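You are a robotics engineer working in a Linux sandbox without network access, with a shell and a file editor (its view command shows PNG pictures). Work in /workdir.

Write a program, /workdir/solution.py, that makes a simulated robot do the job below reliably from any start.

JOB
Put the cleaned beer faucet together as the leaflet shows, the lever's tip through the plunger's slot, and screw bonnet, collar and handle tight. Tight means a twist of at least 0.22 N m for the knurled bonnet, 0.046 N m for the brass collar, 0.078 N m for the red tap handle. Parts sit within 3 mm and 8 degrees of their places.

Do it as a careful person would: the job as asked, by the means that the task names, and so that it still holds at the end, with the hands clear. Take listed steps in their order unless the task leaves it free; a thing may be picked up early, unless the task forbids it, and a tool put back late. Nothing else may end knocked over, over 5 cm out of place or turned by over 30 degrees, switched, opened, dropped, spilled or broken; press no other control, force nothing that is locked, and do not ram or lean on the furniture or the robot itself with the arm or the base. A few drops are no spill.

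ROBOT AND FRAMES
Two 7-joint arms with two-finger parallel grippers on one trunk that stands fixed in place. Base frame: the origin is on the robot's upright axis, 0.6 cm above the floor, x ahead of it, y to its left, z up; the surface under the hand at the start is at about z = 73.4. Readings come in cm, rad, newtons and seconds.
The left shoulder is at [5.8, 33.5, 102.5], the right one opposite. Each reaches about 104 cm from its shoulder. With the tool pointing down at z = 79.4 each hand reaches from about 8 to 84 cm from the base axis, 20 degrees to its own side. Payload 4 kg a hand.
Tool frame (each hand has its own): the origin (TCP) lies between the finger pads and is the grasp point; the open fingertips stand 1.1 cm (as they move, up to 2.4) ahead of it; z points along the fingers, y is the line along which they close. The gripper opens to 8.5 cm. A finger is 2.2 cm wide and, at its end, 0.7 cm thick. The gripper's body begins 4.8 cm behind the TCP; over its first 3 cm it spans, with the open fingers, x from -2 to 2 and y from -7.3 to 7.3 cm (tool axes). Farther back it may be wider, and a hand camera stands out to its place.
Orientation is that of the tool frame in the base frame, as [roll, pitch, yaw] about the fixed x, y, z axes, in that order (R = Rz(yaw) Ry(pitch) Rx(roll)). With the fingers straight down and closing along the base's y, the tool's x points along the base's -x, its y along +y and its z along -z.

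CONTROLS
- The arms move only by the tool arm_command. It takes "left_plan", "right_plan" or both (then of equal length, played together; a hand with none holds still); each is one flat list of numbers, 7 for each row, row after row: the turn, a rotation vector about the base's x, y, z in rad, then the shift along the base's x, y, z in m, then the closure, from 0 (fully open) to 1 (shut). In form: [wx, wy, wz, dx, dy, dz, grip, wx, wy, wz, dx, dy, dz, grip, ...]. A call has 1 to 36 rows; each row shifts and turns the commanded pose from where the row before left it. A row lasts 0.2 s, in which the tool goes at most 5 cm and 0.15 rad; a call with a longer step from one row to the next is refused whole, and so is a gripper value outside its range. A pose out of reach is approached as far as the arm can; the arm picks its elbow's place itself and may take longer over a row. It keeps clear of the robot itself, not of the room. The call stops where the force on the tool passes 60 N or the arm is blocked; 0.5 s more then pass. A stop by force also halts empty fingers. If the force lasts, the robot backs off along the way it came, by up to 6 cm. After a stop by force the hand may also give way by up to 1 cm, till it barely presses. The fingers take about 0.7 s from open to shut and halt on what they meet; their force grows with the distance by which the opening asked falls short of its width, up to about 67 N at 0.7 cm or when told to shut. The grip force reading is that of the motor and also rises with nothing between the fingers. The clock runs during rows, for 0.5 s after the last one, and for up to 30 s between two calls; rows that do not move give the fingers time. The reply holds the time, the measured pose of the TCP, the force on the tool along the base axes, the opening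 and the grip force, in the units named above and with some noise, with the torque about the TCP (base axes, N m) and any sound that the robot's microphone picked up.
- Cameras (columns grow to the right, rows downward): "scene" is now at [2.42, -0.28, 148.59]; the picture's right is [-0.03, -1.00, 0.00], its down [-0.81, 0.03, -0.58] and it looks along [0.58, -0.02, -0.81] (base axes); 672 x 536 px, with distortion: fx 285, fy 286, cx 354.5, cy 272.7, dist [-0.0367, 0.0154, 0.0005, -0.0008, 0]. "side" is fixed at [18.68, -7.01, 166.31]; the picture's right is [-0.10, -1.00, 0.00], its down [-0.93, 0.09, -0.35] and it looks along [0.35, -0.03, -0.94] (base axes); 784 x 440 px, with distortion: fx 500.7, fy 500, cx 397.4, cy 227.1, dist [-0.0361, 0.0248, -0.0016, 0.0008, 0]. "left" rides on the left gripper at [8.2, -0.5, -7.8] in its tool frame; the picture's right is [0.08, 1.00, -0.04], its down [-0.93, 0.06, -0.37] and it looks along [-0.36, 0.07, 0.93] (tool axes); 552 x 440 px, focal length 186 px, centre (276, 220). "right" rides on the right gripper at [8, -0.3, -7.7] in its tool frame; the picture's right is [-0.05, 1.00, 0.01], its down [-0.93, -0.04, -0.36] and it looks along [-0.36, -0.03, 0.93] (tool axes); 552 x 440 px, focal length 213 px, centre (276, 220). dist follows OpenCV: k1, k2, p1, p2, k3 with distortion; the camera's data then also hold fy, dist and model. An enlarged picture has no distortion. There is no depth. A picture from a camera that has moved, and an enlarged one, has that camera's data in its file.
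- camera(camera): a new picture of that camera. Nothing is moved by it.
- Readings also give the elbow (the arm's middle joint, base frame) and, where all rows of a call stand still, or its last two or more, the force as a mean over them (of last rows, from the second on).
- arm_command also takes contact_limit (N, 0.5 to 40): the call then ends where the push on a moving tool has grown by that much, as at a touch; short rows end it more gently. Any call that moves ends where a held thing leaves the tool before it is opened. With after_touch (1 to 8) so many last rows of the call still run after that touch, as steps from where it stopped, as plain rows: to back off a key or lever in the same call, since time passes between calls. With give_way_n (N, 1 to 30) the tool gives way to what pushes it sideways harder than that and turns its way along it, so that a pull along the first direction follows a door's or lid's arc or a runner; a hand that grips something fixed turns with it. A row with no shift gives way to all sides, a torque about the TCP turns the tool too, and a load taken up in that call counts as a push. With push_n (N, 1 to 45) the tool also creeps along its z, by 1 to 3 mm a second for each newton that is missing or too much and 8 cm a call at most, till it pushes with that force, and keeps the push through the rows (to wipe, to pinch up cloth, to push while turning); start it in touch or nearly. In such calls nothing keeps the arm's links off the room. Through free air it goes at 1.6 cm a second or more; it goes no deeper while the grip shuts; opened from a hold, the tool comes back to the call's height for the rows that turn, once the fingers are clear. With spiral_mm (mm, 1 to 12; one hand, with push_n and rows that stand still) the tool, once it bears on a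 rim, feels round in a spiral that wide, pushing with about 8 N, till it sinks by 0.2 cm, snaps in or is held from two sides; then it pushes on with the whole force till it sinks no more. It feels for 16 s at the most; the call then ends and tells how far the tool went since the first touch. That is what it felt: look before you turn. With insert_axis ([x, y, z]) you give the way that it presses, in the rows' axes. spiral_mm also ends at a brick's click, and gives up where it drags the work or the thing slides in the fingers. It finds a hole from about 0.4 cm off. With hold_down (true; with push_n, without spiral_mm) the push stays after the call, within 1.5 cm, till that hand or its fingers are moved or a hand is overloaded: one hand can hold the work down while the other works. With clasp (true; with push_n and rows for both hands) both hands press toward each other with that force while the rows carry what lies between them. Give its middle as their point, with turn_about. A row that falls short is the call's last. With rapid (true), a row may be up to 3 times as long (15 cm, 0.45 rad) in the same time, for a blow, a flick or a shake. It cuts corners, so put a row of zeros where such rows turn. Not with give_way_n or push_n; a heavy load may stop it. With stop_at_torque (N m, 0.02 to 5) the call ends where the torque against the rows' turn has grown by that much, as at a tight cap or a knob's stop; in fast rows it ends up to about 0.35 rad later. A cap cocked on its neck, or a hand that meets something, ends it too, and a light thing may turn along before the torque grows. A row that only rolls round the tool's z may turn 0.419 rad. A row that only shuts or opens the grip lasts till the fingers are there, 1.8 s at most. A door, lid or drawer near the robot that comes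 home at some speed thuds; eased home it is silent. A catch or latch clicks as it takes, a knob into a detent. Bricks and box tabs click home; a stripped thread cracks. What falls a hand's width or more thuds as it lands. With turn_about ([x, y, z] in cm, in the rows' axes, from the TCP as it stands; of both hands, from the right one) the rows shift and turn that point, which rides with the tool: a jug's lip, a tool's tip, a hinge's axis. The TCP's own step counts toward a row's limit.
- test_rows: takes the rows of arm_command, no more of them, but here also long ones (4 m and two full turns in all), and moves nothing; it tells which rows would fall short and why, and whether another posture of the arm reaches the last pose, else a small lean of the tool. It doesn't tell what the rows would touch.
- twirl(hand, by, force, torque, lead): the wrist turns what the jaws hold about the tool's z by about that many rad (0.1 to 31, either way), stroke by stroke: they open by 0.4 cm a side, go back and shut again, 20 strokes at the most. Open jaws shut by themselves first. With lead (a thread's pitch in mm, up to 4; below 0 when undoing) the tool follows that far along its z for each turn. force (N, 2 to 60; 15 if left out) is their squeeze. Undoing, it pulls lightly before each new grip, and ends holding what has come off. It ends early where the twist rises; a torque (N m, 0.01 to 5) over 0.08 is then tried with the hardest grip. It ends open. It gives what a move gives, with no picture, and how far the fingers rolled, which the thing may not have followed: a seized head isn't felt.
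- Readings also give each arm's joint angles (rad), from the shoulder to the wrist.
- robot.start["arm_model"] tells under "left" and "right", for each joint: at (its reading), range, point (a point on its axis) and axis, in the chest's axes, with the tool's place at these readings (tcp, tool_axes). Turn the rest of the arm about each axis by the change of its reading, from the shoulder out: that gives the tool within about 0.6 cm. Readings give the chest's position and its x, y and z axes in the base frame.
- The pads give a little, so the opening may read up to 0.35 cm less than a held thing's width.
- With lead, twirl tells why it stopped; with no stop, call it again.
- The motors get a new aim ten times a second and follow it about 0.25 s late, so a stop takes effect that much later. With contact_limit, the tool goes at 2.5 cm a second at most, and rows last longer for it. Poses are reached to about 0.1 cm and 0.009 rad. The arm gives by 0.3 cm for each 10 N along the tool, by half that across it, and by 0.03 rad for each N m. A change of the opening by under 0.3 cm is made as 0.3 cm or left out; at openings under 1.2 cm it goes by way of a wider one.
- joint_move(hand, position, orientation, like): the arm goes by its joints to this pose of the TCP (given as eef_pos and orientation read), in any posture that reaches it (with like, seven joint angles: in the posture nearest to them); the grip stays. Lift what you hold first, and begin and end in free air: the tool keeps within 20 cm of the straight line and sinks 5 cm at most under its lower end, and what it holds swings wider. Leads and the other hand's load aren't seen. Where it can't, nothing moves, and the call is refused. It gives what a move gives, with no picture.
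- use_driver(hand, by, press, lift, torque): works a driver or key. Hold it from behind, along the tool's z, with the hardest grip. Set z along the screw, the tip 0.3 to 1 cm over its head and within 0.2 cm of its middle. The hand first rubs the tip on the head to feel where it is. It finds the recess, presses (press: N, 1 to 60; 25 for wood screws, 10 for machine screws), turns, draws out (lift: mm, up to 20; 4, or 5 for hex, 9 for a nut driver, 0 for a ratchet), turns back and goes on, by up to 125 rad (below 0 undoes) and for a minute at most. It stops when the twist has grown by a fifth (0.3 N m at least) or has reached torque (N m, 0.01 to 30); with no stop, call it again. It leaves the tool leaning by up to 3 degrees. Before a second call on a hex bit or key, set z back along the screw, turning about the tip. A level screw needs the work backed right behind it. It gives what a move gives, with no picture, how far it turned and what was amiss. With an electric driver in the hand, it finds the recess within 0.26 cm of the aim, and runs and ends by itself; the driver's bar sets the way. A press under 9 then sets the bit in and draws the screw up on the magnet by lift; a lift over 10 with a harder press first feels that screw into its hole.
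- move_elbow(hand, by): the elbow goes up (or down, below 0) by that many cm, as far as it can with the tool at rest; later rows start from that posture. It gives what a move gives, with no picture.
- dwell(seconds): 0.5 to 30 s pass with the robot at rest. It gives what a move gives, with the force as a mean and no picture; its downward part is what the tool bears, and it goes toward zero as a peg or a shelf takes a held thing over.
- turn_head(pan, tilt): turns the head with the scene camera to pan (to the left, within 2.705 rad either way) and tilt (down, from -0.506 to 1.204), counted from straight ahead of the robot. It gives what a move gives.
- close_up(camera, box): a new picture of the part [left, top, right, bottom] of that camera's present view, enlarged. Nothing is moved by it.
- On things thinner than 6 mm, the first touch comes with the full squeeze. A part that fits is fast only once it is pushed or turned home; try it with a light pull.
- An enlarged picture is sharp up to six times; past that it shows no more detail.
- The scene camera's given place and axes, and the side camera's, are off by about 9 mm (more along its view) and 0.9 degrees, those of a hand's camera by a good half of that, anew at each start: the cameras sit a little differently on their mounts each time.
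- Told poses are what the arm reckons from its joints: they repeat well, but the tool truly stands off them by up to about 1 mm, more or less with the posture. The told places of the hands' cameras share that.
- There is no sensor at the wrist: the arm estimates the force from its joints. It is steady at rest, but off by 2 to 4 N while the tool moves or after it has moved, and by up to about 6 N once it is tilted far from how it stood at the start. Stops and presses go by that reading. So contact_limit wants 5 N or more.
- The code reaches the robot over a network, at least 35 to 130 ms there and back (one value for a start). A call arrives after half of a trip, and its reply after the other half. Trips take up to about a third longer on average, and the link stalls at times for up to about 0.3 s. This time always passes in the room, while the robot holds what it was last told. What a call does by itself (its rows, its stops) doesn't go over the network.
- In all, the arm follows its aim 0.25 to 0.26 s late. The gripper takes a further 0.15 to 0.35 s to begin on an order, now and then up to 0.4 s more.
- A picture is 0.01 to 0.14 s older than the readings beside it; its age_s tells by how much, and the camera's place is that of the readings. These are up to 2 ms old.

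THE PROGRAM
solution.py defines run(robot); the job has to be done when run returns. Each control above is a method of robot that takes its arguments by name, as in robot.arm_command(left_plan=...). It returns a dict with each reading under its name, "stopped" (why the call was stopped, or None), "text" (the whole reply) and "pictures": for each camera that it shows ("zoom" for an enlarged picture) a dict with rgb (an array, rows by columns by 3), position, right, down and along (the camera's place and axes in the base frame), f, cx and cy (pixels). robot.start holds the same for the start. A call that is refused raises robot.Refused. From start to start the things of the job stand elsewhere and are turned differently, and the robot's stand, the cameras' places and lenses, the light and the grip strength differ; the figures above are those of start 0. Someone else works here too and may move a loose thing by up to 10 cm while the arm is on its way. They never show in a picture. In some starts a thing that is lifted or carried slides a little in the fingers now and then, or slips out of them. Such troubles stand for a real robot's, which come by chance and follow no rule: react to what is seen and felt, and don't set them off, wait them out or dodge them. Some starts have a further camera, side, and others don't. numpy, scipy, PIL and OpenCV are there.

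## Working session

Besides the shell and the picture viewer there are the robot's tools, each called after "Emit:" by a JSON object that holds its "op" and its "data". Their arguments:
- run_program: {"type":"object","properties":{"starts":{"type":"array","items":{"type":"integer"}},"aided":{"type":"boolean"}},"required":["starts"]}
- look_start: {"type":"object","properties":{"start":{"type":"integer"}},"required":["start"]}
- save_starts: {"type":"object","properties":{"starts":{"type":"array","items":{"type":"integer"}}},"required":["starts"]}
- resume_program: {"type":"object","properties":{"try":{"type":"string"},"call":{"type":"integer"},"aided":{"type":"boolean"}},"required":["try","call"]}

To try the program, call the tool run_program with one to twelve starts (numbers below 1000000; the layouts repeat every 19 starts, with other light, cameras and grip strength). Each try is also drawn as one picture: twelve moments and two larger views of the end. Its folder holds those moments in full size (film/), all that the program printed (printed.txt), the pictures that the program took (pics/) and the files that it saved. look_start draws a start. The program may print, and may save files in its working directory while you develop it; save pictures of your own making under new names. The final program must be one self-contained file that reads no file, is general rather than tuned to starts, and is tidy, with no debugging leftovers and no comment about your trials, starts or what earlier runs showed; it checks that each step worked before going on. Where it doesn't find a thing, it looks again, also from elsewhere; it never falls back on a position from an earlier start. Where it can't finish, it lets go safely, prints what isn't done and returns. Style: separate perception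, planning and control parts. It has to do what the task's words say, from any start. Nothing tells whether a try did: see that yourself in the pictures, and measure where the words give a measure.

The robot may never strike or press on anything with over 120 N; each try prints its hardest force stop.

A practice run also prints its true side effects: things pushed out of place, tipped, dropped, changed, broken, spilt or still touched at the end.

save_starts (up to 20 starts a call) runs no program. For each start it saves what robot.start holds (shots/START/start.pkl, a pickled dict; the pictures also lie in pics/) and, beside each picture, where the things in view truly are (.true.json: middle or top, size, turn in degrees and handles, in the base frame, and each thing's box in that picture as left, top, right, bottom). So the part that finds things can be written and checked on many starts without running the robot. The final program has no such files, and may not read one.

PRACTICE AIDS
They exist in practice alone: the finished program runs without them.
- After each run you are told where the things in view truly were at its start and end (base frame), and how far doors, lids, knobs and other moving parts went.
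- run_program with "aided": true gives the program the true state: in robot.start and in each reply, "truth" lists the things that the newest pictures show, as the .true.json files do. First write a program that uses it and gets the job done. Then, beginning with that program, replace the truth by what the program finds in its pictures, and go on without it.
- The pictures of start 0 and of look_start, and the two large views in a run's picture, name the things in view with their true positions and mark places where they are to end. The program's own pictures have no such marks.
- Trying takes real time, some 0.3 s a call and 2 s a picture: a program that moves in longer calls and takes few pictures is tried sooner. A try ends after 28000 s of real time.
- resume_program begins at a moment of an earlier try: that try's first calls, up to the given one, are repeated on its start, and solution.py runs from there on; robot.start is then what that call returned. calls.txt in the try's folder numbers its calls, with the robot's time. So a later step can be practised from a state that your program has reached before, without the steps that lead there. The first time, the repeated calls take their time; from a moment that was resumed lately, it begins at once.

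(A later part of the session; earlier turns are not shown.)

Emit:
{"op": "run_program", "data": {"starts": [137,130,141,142,143,144,145,146], "aided": true}}

```text
start 137: the program ran to its end; ended at 2600 s after 636 calls; force stops 0; side effects: faucet lever on the floor; picture: runs/036_start137/film.png
truly, at the start (base frame, cm): valve plunger middle [69.9, -23.8, 77.2], turned -65.0 degrees; ball lever middle [70.4, 10.3, 79.1], turned -99.0 degrees; black ball washer middle [64.4, 11.3, 76.8], turned 113.0 degrees; blue friction washer middle [65.4, 16.9, 76.7], turned 84.0 degrees; knurled bonnet middle [64.9, 23.1, 76.7], turned -153.0 degrees; brass collar middle [71.5, 14.3, 76.0], turned -95.0 degrees; red tap handle middle [71.9, 23.6, 79.8], turned 175.0 degrees; plunger rest middle [69.4, -22.9, 75.8], turned -65.0 degrees; white spacer middle [51.3, -44.8, 76.4], turned -83.0 degrees
truly, at the end (base frame, cm): valve plunger middle [61.9, -2.7, 82.9], turned -95.0 degrees; ball lever middle [26.4, -0.7, 1.3], turned 173.0 degrees; black ball washer middle [64.4, 11.3, 76.8], turned 113.0 degrees; blue friction washer middle [65.4, 16.9, 76.7], turned 84.0 degrees; knurled bonnet middle [64.9, 23.1, 76.7], turned -153.0 degrees; brass collar middle [71.5, 14.3, 76.0], turned -95.0 degrees; red tap handle middle [71.9, 23.6, 79.8], turned 175.0 degrees; rubber bumper middle [45.1, -62.9, 75.6], turned -95.0 degrees; white spacer middle [50.9, -55.1, 76.4], turned -85.0 degrees; rubber bumper middle [53.0, -63.6, 75.6], turned -95.0 degrees; white spacer middle [51.3, -44.8, 76.4], turned -83.0 degrees; black rod grip middle [63.0, -64.4, 78.2], turned -95.0 degrees; scrap tray middle [62.7, -46.2, 75.9], turned -67.0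 degrees; red player middle [42.0, -89.1, 75.6], turned -95.0 degrees; red player middle [50.0, -89.7, 75.6], turned -95.0 degrees
  c /= stddev[:, None]
  c /= stddev[None, :]
plunger: /T /T /it can't be put on as it is held. /LOST /it can't be put on as it is held. /it isn't seen to sit right.
lever: /T /it can't be put on as it is held. /LOST /moved /there is no way to take the ball l /moved /there is no way to take the ball l /there is no way to take the ball l /there is no way to take the ball l FAILED
Stopped: the ball lever didn't go on in

start 130: the program ran to its end; ended at 1760 s after 578 calls; force stops 0; side effects: none; picture: runs/036_start130/film.png
truly, at the start (base frame, cm): valve plunger middle [63.1, -37.9, 76.9], turned -98.0 degrees; ball lever middle [73.1, -3.3, 78.4], turned 7.0 degrees; black ball washer middle [67.9, -3.4, 76.5], turned -69.0 degrees; blue friction washer middle [66.3, 1.6, 76.4], turned -52.0 degrees; knurled bonnet middle [63.3, 6.9, 76.4], turned 166.0 degrees; brass collar middle [70.1, 3.8, 75.8], turned -73.0 degrees; red tap handle middle [70.3, 9.8, 79.3], turned -43.0 degrees; plunger rest middle [63.2, -37.0, 75.6], turned -98.0 degrees; faucet leaflet middle [81.3, -36.0, 86.8], turned -101.0 degrees; white spacer middle [33.6, -62.2, 76.4], turned -145.0 degrees
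truly, at the end (base frame, cm): valve plunger middle [63.9, -38.0, 76.9], turned -96.0 degrees; ball lever middle [59.8, -21.8, 84.8], turned 19.0 degrees; black ball washer middle [59.8, -21.7, 84.8], turned -28.0 degrees; blue friction washer middle [59.8, -21.8, 85.2], turned -89.0 degrees; knurled bonnet middle [59.8, -21.8, 84.6], turned 5.0 degrees; brass collar middle [59.8, -21.8, 86.5], turned 7.0 degrees; red tap handle middle [59.8, -21.8, 91.0], turned -79.0 degrees; white spacer middle [33.6, -62.2, 76.4], turned -145.0 degrees; scrap tray middle [49.7, -68.2, 75.9], turned -163.0 degrees; white spacer middle [34.8, -73.3, 76.4], turned -104.0 degrees; rubber bumper middle [33.1, -80.1, 75.3], turned -104.0 degrees; rubber bumper middle [40.9, -82.0, 75.3], turned -104.0 degrees; black rod grip middle [50.6, -84.4, 78.5], turned -104.0 degrees; plunger rest middle [64.0, -37.0, 75.6], turned -96.0 degrees
plunger: /T /T /it can't be put on as it is held. /it can't be put on as it is held. /it can't be put on as it is held. /it keeps sliding in the fingers. /it can't be put on as it is held. /it can't be put on as it is held. /it can't be put on as it is held. FAILED
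lever: /T /it can't be put on as it is held.
black:
blue:
bonnet: /T /it can't be put on as it is held. /it can't be put on as it is held. /it can't be put on as it is held. /it can't be put on as it is held.
collar:
handle: /T
The faucet is together; bonnet, collar and handle are tight.

start 141: the program ran to its end; ended at 1914 s after 558 calls; force stops 0; side effects: none; picture: runs/036_start141/film.png
truly, at the start (base frame, cm): valve plunger middle [77.9, -14.0, 76.3], turned -100.0 degrees; ball lever middle [61.5, 29.1, 78.2], turned -60.0 degrees; black ball washer middle [54.6, 27.4, 75.9], turned -101.0 degrees; blue friction washer middle [54.0, 33.3, 75.8], turned 127.0 degrees; knurled bonnet middle [52.9, 40.3, 75.8], turned -177.0 degrees; brass collar middle [60.2, 34.9, 75.1], turned 128.0 degrees; red tap handle middle [57.5, 38.3, 78.9], turned 166.0 degrees; drying board middle [56.8, 33.6, 75.2], turned -81.0 degrees
truly, at the end (base frame, cm): valve plunger middle [78.7, -14.2, 76.3], turned -96.0 degrees; ball lever middle [66.0, 11.4, 84.8], turned 26.0 degrees; black ball washer middle [66.0, 11.3, 84.7], turned -173.0 degrees; blue friction washer middle [66.0, 11.4, 85.1], turned 147.0 degrees; knurled bonnet middle [66.0, 11.4, 84.5], turned -123.0 degrees; brass collar middle [66.0, 11.4, 86.5], turned -170.0 degrees; red tap handle middle [66.0, 11.4, 91.3], turned -76.0 degrees; white spacer middle [56.0, -50.9, 75.5], turned -135.0 degrees; rubber bumper middle [60.5, -52.5, 74.7], turned -84.0 degrees; white spacer middle [57.9, -35.7, 75.5], turned -51.0 degrees; rubber bumper middle [68.5, -51.7, 74.7], turned -84.0 degrees; red player middle [62.3, -78.7, 74.8], turned -84.0 degrees; drying board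 middle [56.7, 33.6, 75.2], turned -82.0 degrees; red player middle [70.2, -77.9, 74.8], turned -84.0 degrees
  c /= stddev[:, None]
  c /= stddev[None, :]
plunger: /T /it can't be put on as it is held. /it can't be put on as it is held. /T /it can't be put on as it is held. /it can't be put on as it is held. /it can't be put on as it is held. /it can't be put on as it is held. /it can't be put on as it is held. FAILED
lever: /T /it has to be taken anew from above
black:
blue:
bonnet: /moved /T /it doesn't keep still. /it can't be put on as it is held.
collar:
handle: /T
The faucet is together; bonnet, collar and handle are tight.

start 142: the program ran to its end; ended at 1796 s after 497 calls; force stops 0; side effects: none; picture: runs/036_start142/film.png
truly, at the start (base frame, cm): valve plunger middle [53.3, -16.4, 77.0], turned -44.0 degrees; ball lever middle [57.3, 15.0, 78.9], turned -124.0 degrees; black ball washer middle [52.4, 18.2, 76.6], turned -123.0 degrees; blue friction washer middle [55.6, 23.2, 76.5], turned -128.0 degrees; knurled bonnet middle [57.7, 26.3, 76.5], turned 64.0 degrees; brass collar middle [58.5, 20.8, 75.8], turned 124.0 degrees; red tap handle middle [62.8, 22.6, 79.6], turned -134.0 degrees; plunger rest middle [52.6, -15.7, 75.7], turned -44.0 degrees; drying board middle [58.1, 21.5, 75.9], turned -124.0 degrees; white spacer middle [43.5, -45.6, 76.2], turned -84.0 degrees
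truly, at the end (base frame, cm): valve plunger middle [61.9, -5.5, 82.6], turned -98.0 degrees; ball lever middle [62.1, -3.9, 85.6], turned -107.0 degrees; black ball washer middle [62.1, -3.9, 85.5], turned -172.0 degrees; blue friction washer middle [62.0, -3.9, 85.9], turned -118.0 degrees; knurled bonnet middle [62.1, -3.8, 85.3], turned 124.0 degrees; brass collar middle [62.1, -3.9, 87.4], turned -141.0 degrees; red tap handle middle [62.1, -3.9, 92.2], turned 121.0 degrees; white spacer middle [42.6, -57.7, 76.2], turned -98.0 degrees; rubber bumper middle [41.7, -64.6, 75.3], turned -98.0 degrees; white spacer middle [43.5, -45.6, 76.2], turned -84.0 degrees; rubber bumper middle [49.6, -65.7, 75.3], turned -98.0 degrees; black rod grip middle [59.5, -67.1, 78.1], turned -98.0 degrees; scrap tray middle [63.5, -56.9, 75.7], turned -140.0 degrees; red player middle [37.1, -90.5, 75.5], turned -98.0 degrees; red player middle [45.1, -91.6, 75.5], turned -98.0 degrees
plunger: /T /T /it can't be put on as it is held.
lever: /T
black:
blue:
bonnet: /T
collar:
handle: /T
The faucet is together; bonnet, collar and handle are tight.

start 143: the program ran to its end; ended at 1766 s after 555 calls; force stops 0; side effects: none; picture: runs/036_start143/film.png
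truly, at the start (base frame, cm): valve plunger middle [55.8, -19.6, 76.4], turned -103.0 degrees; ball lever middle [60.3, 22.6, 78.0], turned -79.0 degrees; black ball washer middle [54.1, 26.6, 76.0], turned -79.0 degrees; blue friction washer middle [55.2, 21.7, 75.9], turned -84.0 degrees; knurled bonnet middle [52.3, 31.9, 75.9], turned 152.0 degrees; brass collar middle [60.6, 25.5, 75.3], turned 105.0 degrees; red tap handle middle [59.6, 32.6, 78.6], turned 99.0 degrees; drying board middle [56.8, 27.2, 75.4], turned -79.0 degrees; plunger rest middle [56.0, -18.7, 75.2], turned -103.0 degrees
truly, at the end (base frame, cm): valve plunger middle [56.1, -19.6, 76.4], turned -103.0 degrees; ball lever middle [61.0, -1.4, 83.9], turned -92.0 degrees; black ball washer middle [61.0, -1.4, 83.8], turned -73.0 degrees; blue friction washer middle [61.0, -1.3, 84.2], turned -91.0 degrees; knurled bonnet middle [61.1, -1.4, 83.7], turned -130.0 degrees; brass collar middle [61.0, -1.4, 85.5], turned -81.0 degrees; red tap handle middle [61.0, -1.4, 89.7], turned -89.0 degrees; white spacer middle [47.5, -57.0, 75.8], turned -92.0 degrees; rubber bumper middle [47.3, -64.0, 74.9], turned -92.0 degrees; white spacer middle [45.2, -45.4, 75.8], turned -125.0 degrees; rubber bumper middle [55.3, -64.2, 74.9], turned -92.0 degrees; scrap tray middle [61.8, -54.1, 75.4], turned -129.0 degrees; black rod grip middle [65.3, -64.5, 78.1], turned -92.0 degrees; red player middle [45.6, -90.3, 75.1], turned -92.0 degrees; red player middle [53.6, -90.5, 75.1], turned -92.0 degrees; drying board middle [56.8, 27.2, 75.4], turned -79.0 degrees
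plunger: /T /T /it keeps sliding in the fingers. /it keeps sliding in the fingers. /it can't be put on as it is held. /it can't be put on as it is held. /it can't be put on as it is held. /it can't be put on as it is held. /it can't be put on as it is held. FAILED
lever: /T
black:
blue:
bonnet: /T
collar:
handle: /T
The faucet is together; bonnet, collar and handle are tight.

start 144: the program ran to its end; ended at 1842 s after 555 calls; force stops 0; side effects: none; picture: runs/036_start144/film.png
truly, at the start (base frame, cm): valve plunger middle [55.9, -30.3, 76.9], turned -109.0 degrees; ball lever middle [74.7, 6.2, 78.8], turned -73.0 degrees; black ball washer middle [68.8, 4.4, 76.5], turned 106.0 degrees; blue friction washer middle [67.2, 10.2, 76.4], turned -68.0 degrees; knurled bonnet middle [66.0, 14.3, 76.4], turned 160.0 degrees; brass collar middle [71.7, 12.5, 75.7], turned -123.0 degrees; red tap handle middle [70.9, 19.3, 79.5], turned -166.0 degrees; plunger rest middle [56.2, -29.3, 75.5], turned -109.0 degrees
truly, at the end (base frame, cm): valve plunger middle [55.5, -0.7, 75.2], turned -107.0 degrees; ball lever middle [64.9, -12.6, 85.6], turned -24.0 degrees; black ball washer middle [64.8, -12.6, 85.6], turned 137.0 degrees; blue friction washer middle [64.8, -12.6, 86.0], turned -81.0 degrees; knurled bonnet middle [64.9, -12.7, 85.4], turned -163.0 degrees; brass collar middle [64.9, -12.6, 87.4], turned 108.0 degrees; red tap handle middle [64.9, -12.6, 92.4], turned -13.0 degrees; white spacer middle [36.0, -60.5, 76.2], turned -105.0 degrees; white spacer middle [42.1, -62.7, 76.2], turned -141.0 degrees; rubber bumper middle [37.2, -70.5, 75.2], turned -105.0 degrees; rubber bumper middle [45.0, -72.6, 75.2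], turned -105.0 degrees; black rod grip middle [54.7, -75.1, 78.3], turned -105.0 degrees; scrap tray middle [61.9, -59.6, 75.7], turned -160.0 degrees; plunger rest middle [56.2, -29.1, 75.5], turned -110.0 degrees
  c /= stddev[:, None]
  c /= stddev[None, :]
plunger: /T /it can't be put on as it is held. /T /LOST /it can't be put on as it is held. /it keeps sliding in the fingers. /it can't be put on as it is held. /LOST /it can't be put on as it is held. FAILED
lever: /T
black:
blue:
bonnet: /T
collar:
handle: /T
The faucet is together; bonnet, collar and handle are tight.

start 145: the program ran to its end; ended at 2833 s after 962 calls; force stops 0; side effects: none; picture: runs/036_start145/film.png
truly, at the start (base frame, cm): valve plunger middle [57.9, -26.4, 76.1], turned -80.0 degrees; ball lever middle [64.3, 6.8, 77.7], turned -111.0 degrees; black ball washer middle [59.3, 8.9, 75.7], turned 72.0 degrees; blue friction washer middle [61.1, 13.7, 75.6], turned -100.0 degrees; knurled bonnet middle [62.2, 19.6, 75.6], turned -162.0 degrees; brass collar middle [67.4, 11.8, 75.0], turned 108.0 degrees; red tap handle middle [66.1, 15.1, 78.4], turned 143.0 degrees; plunger rest middle [57.7, -25.5, 74.9], turned -80.0 degrees; drying board middle [63.7, 12.7, 75.0], turned -111.0 degrees
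truly, at the end (base frame, cm): valve plunger middle [65.4, -7.3, 81.1], turned -100.0 degrees; ball lever middle [65.6, -5.9, 83.7], turned 72.0 degrees; black ball washer middle [60.8, -9.7, 74.6], turned 99.0 degrees; blue friction washer middle [65.6, -5.9, 83.6], turned 171.0 degrees; knurled bonnet middle [65.6, -5.9, 83.5], turned -110.0 degrees; brass collar middle [65.6, -5.9, 85.3], turned -112.0 degrees; red tap handle middle [65.6, -5.9, 89.7], turned -47.0 degrees; white spacer middle [50.9, -58.3, 75.5], turned -120.0 degrees; rubber bumper middle [43.9, -66.2, 74.7], turned -99.0 degrees; white spacer middle [44.0, -47.0, 75.5], turned -85.0 degrees; rubber bumper middle [51.8, -67.5, 74.7], turned -99.0 degrees; black rod grip middle [61.6, -69.0, 77.4], turned -99.0 degrees; scrap tray middle [64.8, -48.7, 75.1], turned -45.0 degrees; red player middle [38.7, -92.0, 74.8], turned -99.0 degrees; red player middle [46.6, -93.3, 74.8], turned -99.0 degrees; plunger rest middle [57.2, -25.5, 74.9], turned -76.0 degrees
plunger: /T /it can't be put on as it is held. /T
lever: /T
black: /it doesn't go home. /LOST /moved /moved /there is no way to take the black  /moved /there is no way to take the black  /there is no way to take the black  /moved FAILED
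blue:
bonnet: /T /it can't be put on as it is held. /it can't be put on as it is held.
collar:
handle: /T
The faucet is together; bonnet, collar and handle are tight.

start 146: the program ran to its end; ended at 2002 s after 575 calls; force stops 0; side effects: none; picture: runs/036_start146/film.png
truly, at the start (base frame, cm): valve plunger middle [59.0, -24.1, 76.1], turned -54.0 degrees; ball lever middle [42.1, 13.1, 77.9], turned -122.0 degrees; black ball washer middle [37.1, 16.3, 75.7], turned -123.0 degrees; blue friction washer middle [40.0, 21.1, 75.6], turned 84.0 degrees; knurled bonnet middle [44.1, 24.6, 75.6], turned -36.0 degrees; brass collar middle [43.1, 15.9, 74.9], turned 163.0 degrees; red tap handle middle [48.1, 22.9, 78.6], turned 113.0 degrees; plunger rest middle [58.4, -23.3, 74.8], turned -54.0 degrees; drying board middle [42.6, 19.5, 75.0], turned -122.0 degrees
truly, at the end (base frame, cm): valve plunger middle [59.3, -24.8, 76.1], turned -51.0 degrees; ball lever middle [56.5, -4.2, 84.5], turned -132.0 degrees; black ball washer middle [56.6, -4.2, 84.4], turned -159.0 degrees; blue friction washer middle [56.6, -4.2, 84.8], turned -28.0 degrees; knurled bonnet middle [56.5, -4.3, 84.2], turned -60.0 degrees; brass collar middle [56.5, -4.2, 86.3], turned -15.0 degrees; red tap handle middle [56.5, -4.2, 91.0], turned -154.0 degrees; white spacer middle [48.5, -55.1, 75.5], turned -46.0 degrees; white spacer middle [47.8, -63.7, 75.5], turned -125.0 degrees; rubber bumper middle [53.8, -68.4, 74.4], turned -82.0 degrees; rubber bumper middle [61.7, -67.2, 74.4], turned -82.0 degrees; scrap tray middle [63.2, -51.6, 74.9], turned -72.0 degrees; black rod grip middle [71.6, -65.7, 77.1], turned -82.0 degrees
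plunger: /T /it can't be put on as it is held. /T /it can't be put on as it is held. /it can't be put on as it is held. /it can't be put on as it is held. /it can't be put on as it is held. /it can't be put on as it is held. /it can't be put on as it is held. FAILED
lever: /T
black:
blue:
bonnet: /T /moved
collar:
handle: /T
The faucet is together; bonnet, collar and handle are tight.
```

```bash
cd /workdir && ls && ls src dev && wc -l src/*.py && ls -d */036* 2>/dev/null; ls tries 2>/dev/null | tail -12
```

```text
__pycache__
dev
layouts.txt
log.txt
pics
runs
shots
solution.py
src
src_old
start0
tmp
dev:
around.sh
base.py
cal1.py
cal2.py
cal3.py
e1.py
e10.py
e11.py
e12.py
e13.py
e14.py
e15.py
e16.py
e17.py
e18.py
e2.py
e3.py
e4.py
e5.py
e6.py
e7.py
e8.py
e9.py
ed.py
endtruth.py
f1.py
f2.py
finds.sh
fitlib.py
hooks.py
lg.sh
lost.sh
m.py
meas0.py
meas1.py
meas2.py
meas3.py
meas4.py
mk.sh
moved.py
sb.sh
strip.py
t1.py
t10.py
t11.py
t12.py
t13.py
t14.py
t15.py
t16.py
t18.py
t19.py
t2.py
t20.py
t21.py
t22.py
t3.py
t4.py
t5.py
t6.py
t7.py
t8.py
t9.py
timeline.py
util.py
v.py
w.py
x0.py

src:
a_head.py
b_solids.py
c_kit.py
d_view.py
e_fit.py
f_search.py
g_bench.py
h_plan.py
k_arm.py
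m_job.py
    69 src/a_head.py
   215 src/b_solids.py
   163 src/c_kit.py
   133 src/d_view.py
    96 src/e_fit.py
    88 src/f_search.py
   376 src/g_bench.py
   354 src/h_plan.py
   226 src/k_arm.py
   434 src/m_job.py
  2154 total
runs/036_start130
runs/036_start137
runs/036_start141
runs/036_start142
runs/036_start143
runs/036_start144
runs/036_start145
runs/036_start146
```

```bash
cd /workdir && cat src/m_job.py
```

```text
# ======================================================================================
# Control: the job
# ======================================================================================

class Assembly:
    TABLE = 73.4  # about where the table is, until the faucet is measured
    TRIES = 10    # for each part

    def __init__(self, robot):
        self.head = Head(robot)
        self.arms = [Arm(robot, side) for side in ("left", "right")]
        self.arm = None    # the arm at work
        self.held = None   # the part in its fingers, in the tool's frame
        self.gap = None    # how wide they stood before they closed
        self.bench = self.pan = self.first_views = self.first_places = None
        self.grasps, self.finds = [], []  # what has been tried for the present part
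        self.pushed_home = None           # the part that was last felt to reach its seat

    def fit(self, part):
        """Put a part on and screw it down; after a setback, look anew and try again."""
        self.grasps, self.finds = [], []
        for attempt in range(self.TRIES):
            try:
                if attempt or part not in self.bench.parts:
                    self.recover(part)
                if part not in self.bench.fitted:
                    self.pick(part)
                    self.insert(part)
                if part.torque:
                    self.tighten(part)
                return
            except Setback as why:
                print(f"Setback with the {part.name}: {why}.")
        raise Setback(f"the {part.name} didn't go on in {self.TRIES} tries")

    # ---- getting about

    def park(self, *arms):
        for arm in arms or self.arms:
            if not arm.parked:
                if self.bench:
                    arm.go(overhead(arm, arm.pose, self.bench.ceiling()), rest=0)
                arm.park()

    def travel(self, arm, hand, gap):
        """Take an empty hand, opened so wide, over everything to above the pose."""
        self.park(*(other for other in self.arms if other is not arm))
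        self.arm, ceiling = arm, self.bench.ceiling()
        self.gap = arm.opening = gap
        arm.go(overhead(arm, arm.pose, ceiling), overhead(arm, hand, ceiling))

    def carry(self, hand):
        """Take the held part to above the pose, gently and low, so that it can't fall far."""
        arm = self.arm
        way = low_way(arm.way_to(pose(level(hand.position) + Z * arm.position[2], hand.axes)),
                      hand.position[2], self.held, arm, self.bench)
        arm.go(*way, step=1.6)

    # ---- looking round

    def table_views(self):
        return [self.head.look(turn(Z * self.pan) @ [59, y, self.TABLE], 23) for y in (30, 0, -30)]

    def survey(self):
        """Find the faucet, set the three cameras right, and find the parts."""
        self.park()
        for self.pan in (0.0, -0.35, 0.35):
            tag("survey")  # DEV
            self.head.turn(self.pan)
            self.first_views = self.table_views()
            rough = spot_faucet(self.first_views, self.TABLE)
            close_view = self.head.look(rough.middle, 10)
            rough = size_up(rough, close_view)
            show("rough", rough)  # DEV
            if rough.support > Bench.FOUND:
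                self.bench = Bench(rough)
                faucet = self.look_closer(rough)
                show("faucet", faucet)  # DEV
                if faucet.support > Bench.FOUND:
                    register(close_view, rough, faucet)
                    self.bench = Bench(faucet)
                    self.take_stock(self.first_views)
                    self.first_places = dict(self.bench.parts)
                    return
        raise Setback("the faucet isn't to be seen")

    def look_closer(self, faucet):
        far, near = sorted(self.arms, key=lambda arm: -length(faucet.position - arm.shoulder))
        self.calibrate(far, faucet)
        self.park()
        self.calibrate(near, faucet)
        near.opening, views = near.OPEN, []
        tag("faucet")  # DEV
        for offset in ((-7, 0, 10), (0, -6 * near.sign, 10), (3, 3 * near.sign, 10)):
            near.go(within_reach(near, pose(faucet.position + offset, pointing_down(1.6 * near.sign))))
            views.append(near.look(faucet.position - 3 * Z, 7.5))
        self.park()
        return measure_faucet(faucet, views)

    def calibrate(self, arm, faucet):
        """Let a hand's camera look at its own fingers, with the table as a background."""
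        tag("fingers")  # DEV
        for ahead, aside, yaw in ((-10, 12, 1.2), (-4, 6, 2.0), (-12, 0, 1.6)):
            arm.go(within_reach(arm, pose(faucet.position + [ahead, aside * arm.sign, 13],
                                          pointing_down(yaw * arm.sign))))
            arm.mount, views = Mount(), []
            for opening, sides in ((arm.OPEN, (-1, 1)), (2.0, (0,))):
                arm.jaws(opening)
                for side in sides:
                    pad = arm.pose.at([0.3, side * (opening / 2 + 0.3), fingertip_reach(opening) - 2])
                    views.append((arm.width, arm.look(pad, 2.5)))
            if calibrate(arm.mount, views) > Bench.SURE:
                note("mount", arm.side, arm.mount.error)  # DEV
                return
        raise Setback(f"the {arm.side} camera doesn't make out its fingers")

    def take_stock(self, views):
        """Find the stands, and on them the parts that are not on the faucet."""
        bench = self.bench
        tag("stock")  # DEV
        bench.find_stands(views, self.head.look(bench.faucet.position + 22 * X, 38))
        bench.parts = {part: body for part, body in bench.parts.items() if part in bench.fitted}
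        for name, reach in (("board", 11), ("rest", 4)):
            if name in bench.stands:
                view = self.head.look(bench.stands[name].position + 2 * Z, 11)
                bench.follow_stand(name, view)
                bench.find_parts(name, view, reach)

    # ---- after a setback

    def recover(self, part):
        """Get the hand free, and know again where the part is."""
        tag("recover " + part.name)  # DEV
        if self.free_hand(part):
            return
        last, faucet = self.bench.parts.get(part), self.bench.faucet
        if last and length(level(last.middle - faucet.position)) < 8:
            for _ in self.hover(faucet.position + [(0, 0, 0), (-6, 0, 0)]):
                if self.inspect(part) is not None:
                    return
        self.search_for(part)

    def free_hand(self, part):
        """Let go of whatever is in the fingers; tells whether the part was set down on the table."""
        if self.held and self.arm.holds and not self.bench.engages(part, self.held.riding(self.arm)):
            self.put_down(part)
            return True
        if self.arm and not self.arm.parked:
            self.let_go(part)
        return False

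    def put_down(self, part):
        arm, bench = self.arm, self.bench
        place = plan_placing(arm, part, self.held, bench, ON_TABLE)
        if not place:
            place = self.held.riding(pose(free_spot(bench, part), pointing_down(1.6 * arm.sign)))
            place = place.moved(Z * (bench.table - place.skin[:, 2].min()))
        hand = carrier(self.held, place)
        self.carry(hand.moved(1.5 * Z))
        arm.go(hand.moved(1.5 * Z), contact_limit=15)
        arm.play([hand.moved(-0.5 * Z)], step=0.2, contact_limit=7)
        self.let_go(part)
        bench.parts[part] = place

    def hover(self, points):
        """Bring a hand over each of the points in turn, where there is room."""
        for point in points:
            look = plan_look(self.arms, point, self.bench)
            if look:
                self.travel(*look, 4.0)
                yield self.arm

    def search_for(self, part):
        """Look for a part all over the table.

        A find counts less if it led to nothing before, or if the table looks as ever there
        although the part has left its first place.
        """
        def changed(body):
            return has_changed(body, self.first_views, views, bench.bodies(but=part))

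        bench, first, best = self.bench, self.first_places.get(part), None
        self.park()
        views = self.table_views()
        self.take_stock(views)
        left = [first] if first and changed(first) else []
        for found in filter(None, self.sightings(part, views)):
            found.support *= 0.7 ** sum(length(found.middle - other.middle) < 0.7 for other in self.finds + left)
            if left:
                found.support *= {True: 1, None: 0.8, False: 0.5}[changed(found)]
            best = best_of([best, found])
            if best.support > bench.CERTAIN:
                break
        if not best:
            raise Setback(f"the {part.name} isn't to be seen")
        show(part.name, best); true(part.name)  # DEV
        bench.parts[part] = best
        self.finds.append(best)

    def sightings(self, part, views):
        """Finds of a part: on its stand, where the table has changed, behind things, anywhere."""
        bench = self.bench
        yield bench.parts.pop(part, None)
        tag("search " + part.name)  # DEV
        for place in changes(self.first_views, views, bench.table + 0.5)[:10]:
            yield bench.find(part, self.head.look(place, 8), place, 6)
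        foot = bench.faucet.at(-Z * FAUCET_HEIGHT)
        for place in (foot, *(stand.position for stand in bench.stands.values() if stand.solids is not LEAFLET)):
            for arm in self.hover(place + [(6, 7, 0), (6, -7, 0)]):
                yield bench.find(part, arm.look(place, 12), place, 12)
        self.park()
        for place in foot + grid(18, (18, 36, 0)):
            yield bench.find(part, self.head.look(place, 11), place, 10)

    # ---- taking a part

    def approach(self, part):
        """Go over the part and look at it, until it is where it was expected; gives the grasp."""
        bench, failed = self.bench, list(self.grasps)
        for _ in range(4):
            planned = bench.parts[part]
            arm, grasp = plan_pick(self.arms, part, bench, failed)
            self.grasps.append(grasp.hand)
            self.travel(arm, backed_off(grasp.hand), grasp.width + SPARE)
            bench.follow_parts(part, arm.look(planned.middle, 8))
            if much_the_same(bench.parts[part], planned):
                hand = following(grasp, planned, bench.parts[part])
                arm.go(within_reach(arm, backed_off(hand)), contact_limit=12)
                bench.pinpoint(part, arm.look(bench.parts[part].middle, 1.5 + planned.extent))
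                hand = following(grasp, planned, bench.parts[part])
                if much_the_same(bench.parts[part], planned) and reaches(arm, hand):
                    return replace(grasp, hand=hand)
        raise Setback("it doesn't keep still")

    def pick(self, part):
        """Take the part and draw it clear of what it rests on."""
        tag("pick " + part.name)  # DEV
        grasp = self.approach(part)
        self.finds, self.pushed_home = [], None
        arm, bench, body = self.arm, self.bench, self.bench.parts[part]
        hand = grasp.hand.moved(-0.3 * grasp.low * grasp.hand.axis)
        arm.go(backed_off(hand, LIFT - 1), hand, step=0.5, contact_limit=10)
        arm.settle(np.zeros(3), hand.position)
        if grasp.low:
            arm.touch_down()
        held = body.seen_from(arm)
        arm.jaws(max(grasp.width - part.squeeze, 0), on_ground=grasp.low)
        true(part.name)  # DEV
        if not -0.2 < arm.width - grasp.width < 0.25:
            raise Setback(f"the jaws closed to {arm.width:.1f} cm, not to {grasp.width:.1f}")
        self.held = held.moved(-Y * held.at(Z * grasp.hold)[1])
        del bench.parts[part]
        if bench.engages(part, body):
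            self.draw_out(part)
        else:
            arm.go(within_reach(arm, arm.aim.moved(Z * (1.2 if grasp.low else 2.4))), step=0.5, contact_limit=20)

    def draw_out(self, part):
        arm, clear = self.arm, self.bench.goal(part, part.mouth + 1)
        way = -clear.axis * self.held.riding(arm).seen_from(clear).position[2]
        arm.go(arm.pose.moved(way), step=0.5, contact_limit=20)

    # ---- putting it on

    def line_up(self, part):
        """Bring the held part before its seat and look at both; gives the seat and the entry point."""
        arm, bench = self.arm, self.bench
        for _ in range(3):
            seat = plan_placing(arm, part, self.held, bench, ON_FAUCET)
            if not seat:
                raise Setback("it can't be put on as it is held")
            spin = seat.seen_from(bench.goal(part, 0)).axes
            waiting = bench.goal(part, part.mouth + part.stand_off, spin)
            hand, middle = carrier(self.held, waiting), bench.goal(part, part.mouth / 2).position
            self.carry(min((hand.moved(side * 4 * level(hand.axes[:, 1]) + Z) for side in (-1, 1)),
                           key=lambda hand: length(wrist(arm, hand))))
            views = [arm.look(middle, 4.2)]
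            arm.go(within_reach(arm, hand))
            views.append(arm.look(middle, 4.2))
            self.check_grip(part)
            true(part.name); show(part.name, self.held.riding(arm))  # DEV
            for view in views:
                view.load = self.held.riding(view.hand)
            bench.follow_faucet(views)
            if angle_of(self.held.riding(arm), waiting) < (0.15 if part is PLUNGER else 0.1):
                entry = bench.stem_top(views) if part.mouth == STEM_TOP else bench.goal(part, part.mouth).position
                return bench.goal(part, release_point(part, self.held), spin), entry
        raise Setback("it keeps sliding in the fingers")

    def check_grip(self, part):
        """See how the part lies in the fingers; a long one may have swung out of a close picture."""
        arm, expected = self.arm, self.held.riding(self.arm)
        if not arm.holds:
            raise Setback("it has left the fingers")
        view = arm.look_at(expected)
        found = in_hand(part, self.held, view)
        if found.support < Bench.SURE and part.long:
            wide_view = arm.look(expected.at(Z * part.hold), part.height + 1)
            other = in_hand(part, self.held, wide_view)
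            if other.support > found.support and angle_of(other, found) > 0.15:
                found, view = other, wide_view
        self.held = slot_turned(found, view, 0.08) if part is PLUNGER else found

    def slide_in(self, part):
        """Push the held part on until it bears; gives by how much it stays short of its seat."""
        arm = self.arm
        seat, entry = self.line_up(part)
        home = carrier(self.held, seat)
        before = home.moved(entry - seat.position + 0.4 * seat.axis)
        arm.go(before, contact_limit=12)
        arm.settle(self.held.position, before.at(self.held.position))
        home = home.moved(arm.aim.position - before.position)
        beyond = np.linspace(0, 0.9, 10) if release_point(part, self.held) == part.seat else [0]
        self.push(arm.aim.moved(-0.6 * seat.axis), *(home.moved(-depth * seat.axis) for depth in beyond))
        guided = self.short_of(seat) > part.leeway and arm.feel_in(-seat.axis)
        if part is LEVER and self.short_of(seat) > part.leeway:
            self.find_slot(seat)
        return self.short_of(seat) - (0.25 if guided and part.torque else 0)

    def insert(self, part):
        """Slide the held part home, let go of it, and see that it sits there."""
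        tag("insert " + part.name)  # DEV
        for last_try in (False, True):
            short = self.slide_in(part)
            went_past = short < -0.65
            if short < part.leeway and not went_past:
                break
            if went_past or not last_try:
                self.draw_out(part)
        else:
            raise Setback("it doesn't go home")
        self.pushed_home = part
        self.let_go(part)
        self.inspect(part)
        if part not in self.bench.fitted:
            raise Setback("it isn't seen to sit right")

    def push(self, *stations):
        self.arm.play(stations, step=0.3, rest=2, contact_limit=8)
        if not self.arm.holds:
            raise Setback("it has left the fingers")

    def short_of(self, seat):
        """How far the held part still has to go."""
        note("at", self.held.riding(self.arm).seen_from(seat).position)  # DEV
        return self.held.riding(self.arm).seen_from(seat).position[2]

    def find_slot(self, seat):
        """Turn the lever in the neck, step by step, until its blade goes through the plunger's slot."""
        arm, lever = self.arm, self.held.riding(self.arm)
        if not self.bench.engages(LEVER, lever):
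            return
        if not held_lengthwise(self.held):
            raise Setback("it has to be taken anew from above")
        surroundings = Surroundings(self.bench, but=LEVER)
        steps = 0
        for end in (2, -9, 13):
            while steps != end:
                hand = carrier(self.held, lever.moved(spin=0.25 * (steps + np.sign(end)) * seat.axis))
                if strain(arm, hand) + surroundings.crowding(hand, arm.width) == np.inf:
                    break
                steps += np.sign(end)
                arm.play([arm.aim.moved(0.3 * Z), hand.moved(0.3 * Z)])
                self.push(hand.moved(Z * (seat.position[2] - lever.position[2] - 0.2)))
                if self.short_of(seat) < LEVER.leeway:
                    return

    def let_go(self, part):
        """Open the jaws and draw the hand back."""
        arm, bench = self.arm, self.bench
        if self.held:
            bench.parts[part], self.held = self.held.riding(arm), None
        arm.jaws(self.gap)
        back = bench.goal(part, 0).axis * (part is PLUNGER and length(arm.position - bench.faucet.position) < 7)
        arm.go(within_reach(arm, backed_off(arm.pose).moved(back)), step=1.5)

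    def inspect(self, part):
        """Look how far along its way in a part sits."""
        view = self.arm.look(self.bench.goal(part, 3).position, 4.5)
        true(part.name)  # DEV
        return self.bench.review(part, view, part is self.pushed_home)

    # ---- screwing it down

    def tighten(self, part):
        """Screw a part down until it stands the torque twice running.

        One that seems to have bound before it is home is undone and screwed down once more.
        """
        bench = self.bench
        tag("tighten " + part.name)  # DEV
        arm, spin = plan_twirl(self.arms, part, bench)
        self.travel(arm, twirling_pose(part, bench, part.seat, spin), part.width * bench.scale + SPARE)
        firm = met = trusted = False
        for _ in range(8):
            along = self.inspect(part)
            if part not in bench.fitted:
                raise Setback("it isn't seen on its thread")
            trusted |= met and along < part.tight + 0.2
            if firm and trusted:
                self.let_go(part)
                return
            hand = twirling_pose(part, bench, max(along, part.tight), spin)
            arm.go(hand, step=0.5, contact_limit=10)
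            arm.settle(np.zeros(3), hand.position)
            if firm:
                arm.twirl(-9, 2 * part.torque)
                arm.jaws(self.gap)
                met, trusted = False, True
            met_before = met
            rolled, met = arm.twirl(31, part.torque)
            firm = met and (met_before or rolled < 0.3)
        raise Setback("it doesn't screw down")


def run(robot):
    job, done = Assembly(robot), []
    JOB[0] = job  # DEV
    part = PARTS[0]
    try:
        job.survey()
        for part in PARTS:
            job.fit(part)
            done.append(part)
        print("The faucet is together; bonnet, collar and handle are tight.")
    except Setback as why:
        print(f"Stopped: {why}. Not done: {', '.join(left.name for left in PARTS if left not in done)}.")
    finally:
        try:
            if part not in done:
                job.free_hand(part)
            job.park()
        except Setback as why:
            print(f"The hands couldn't be taken away: {why}.")
```

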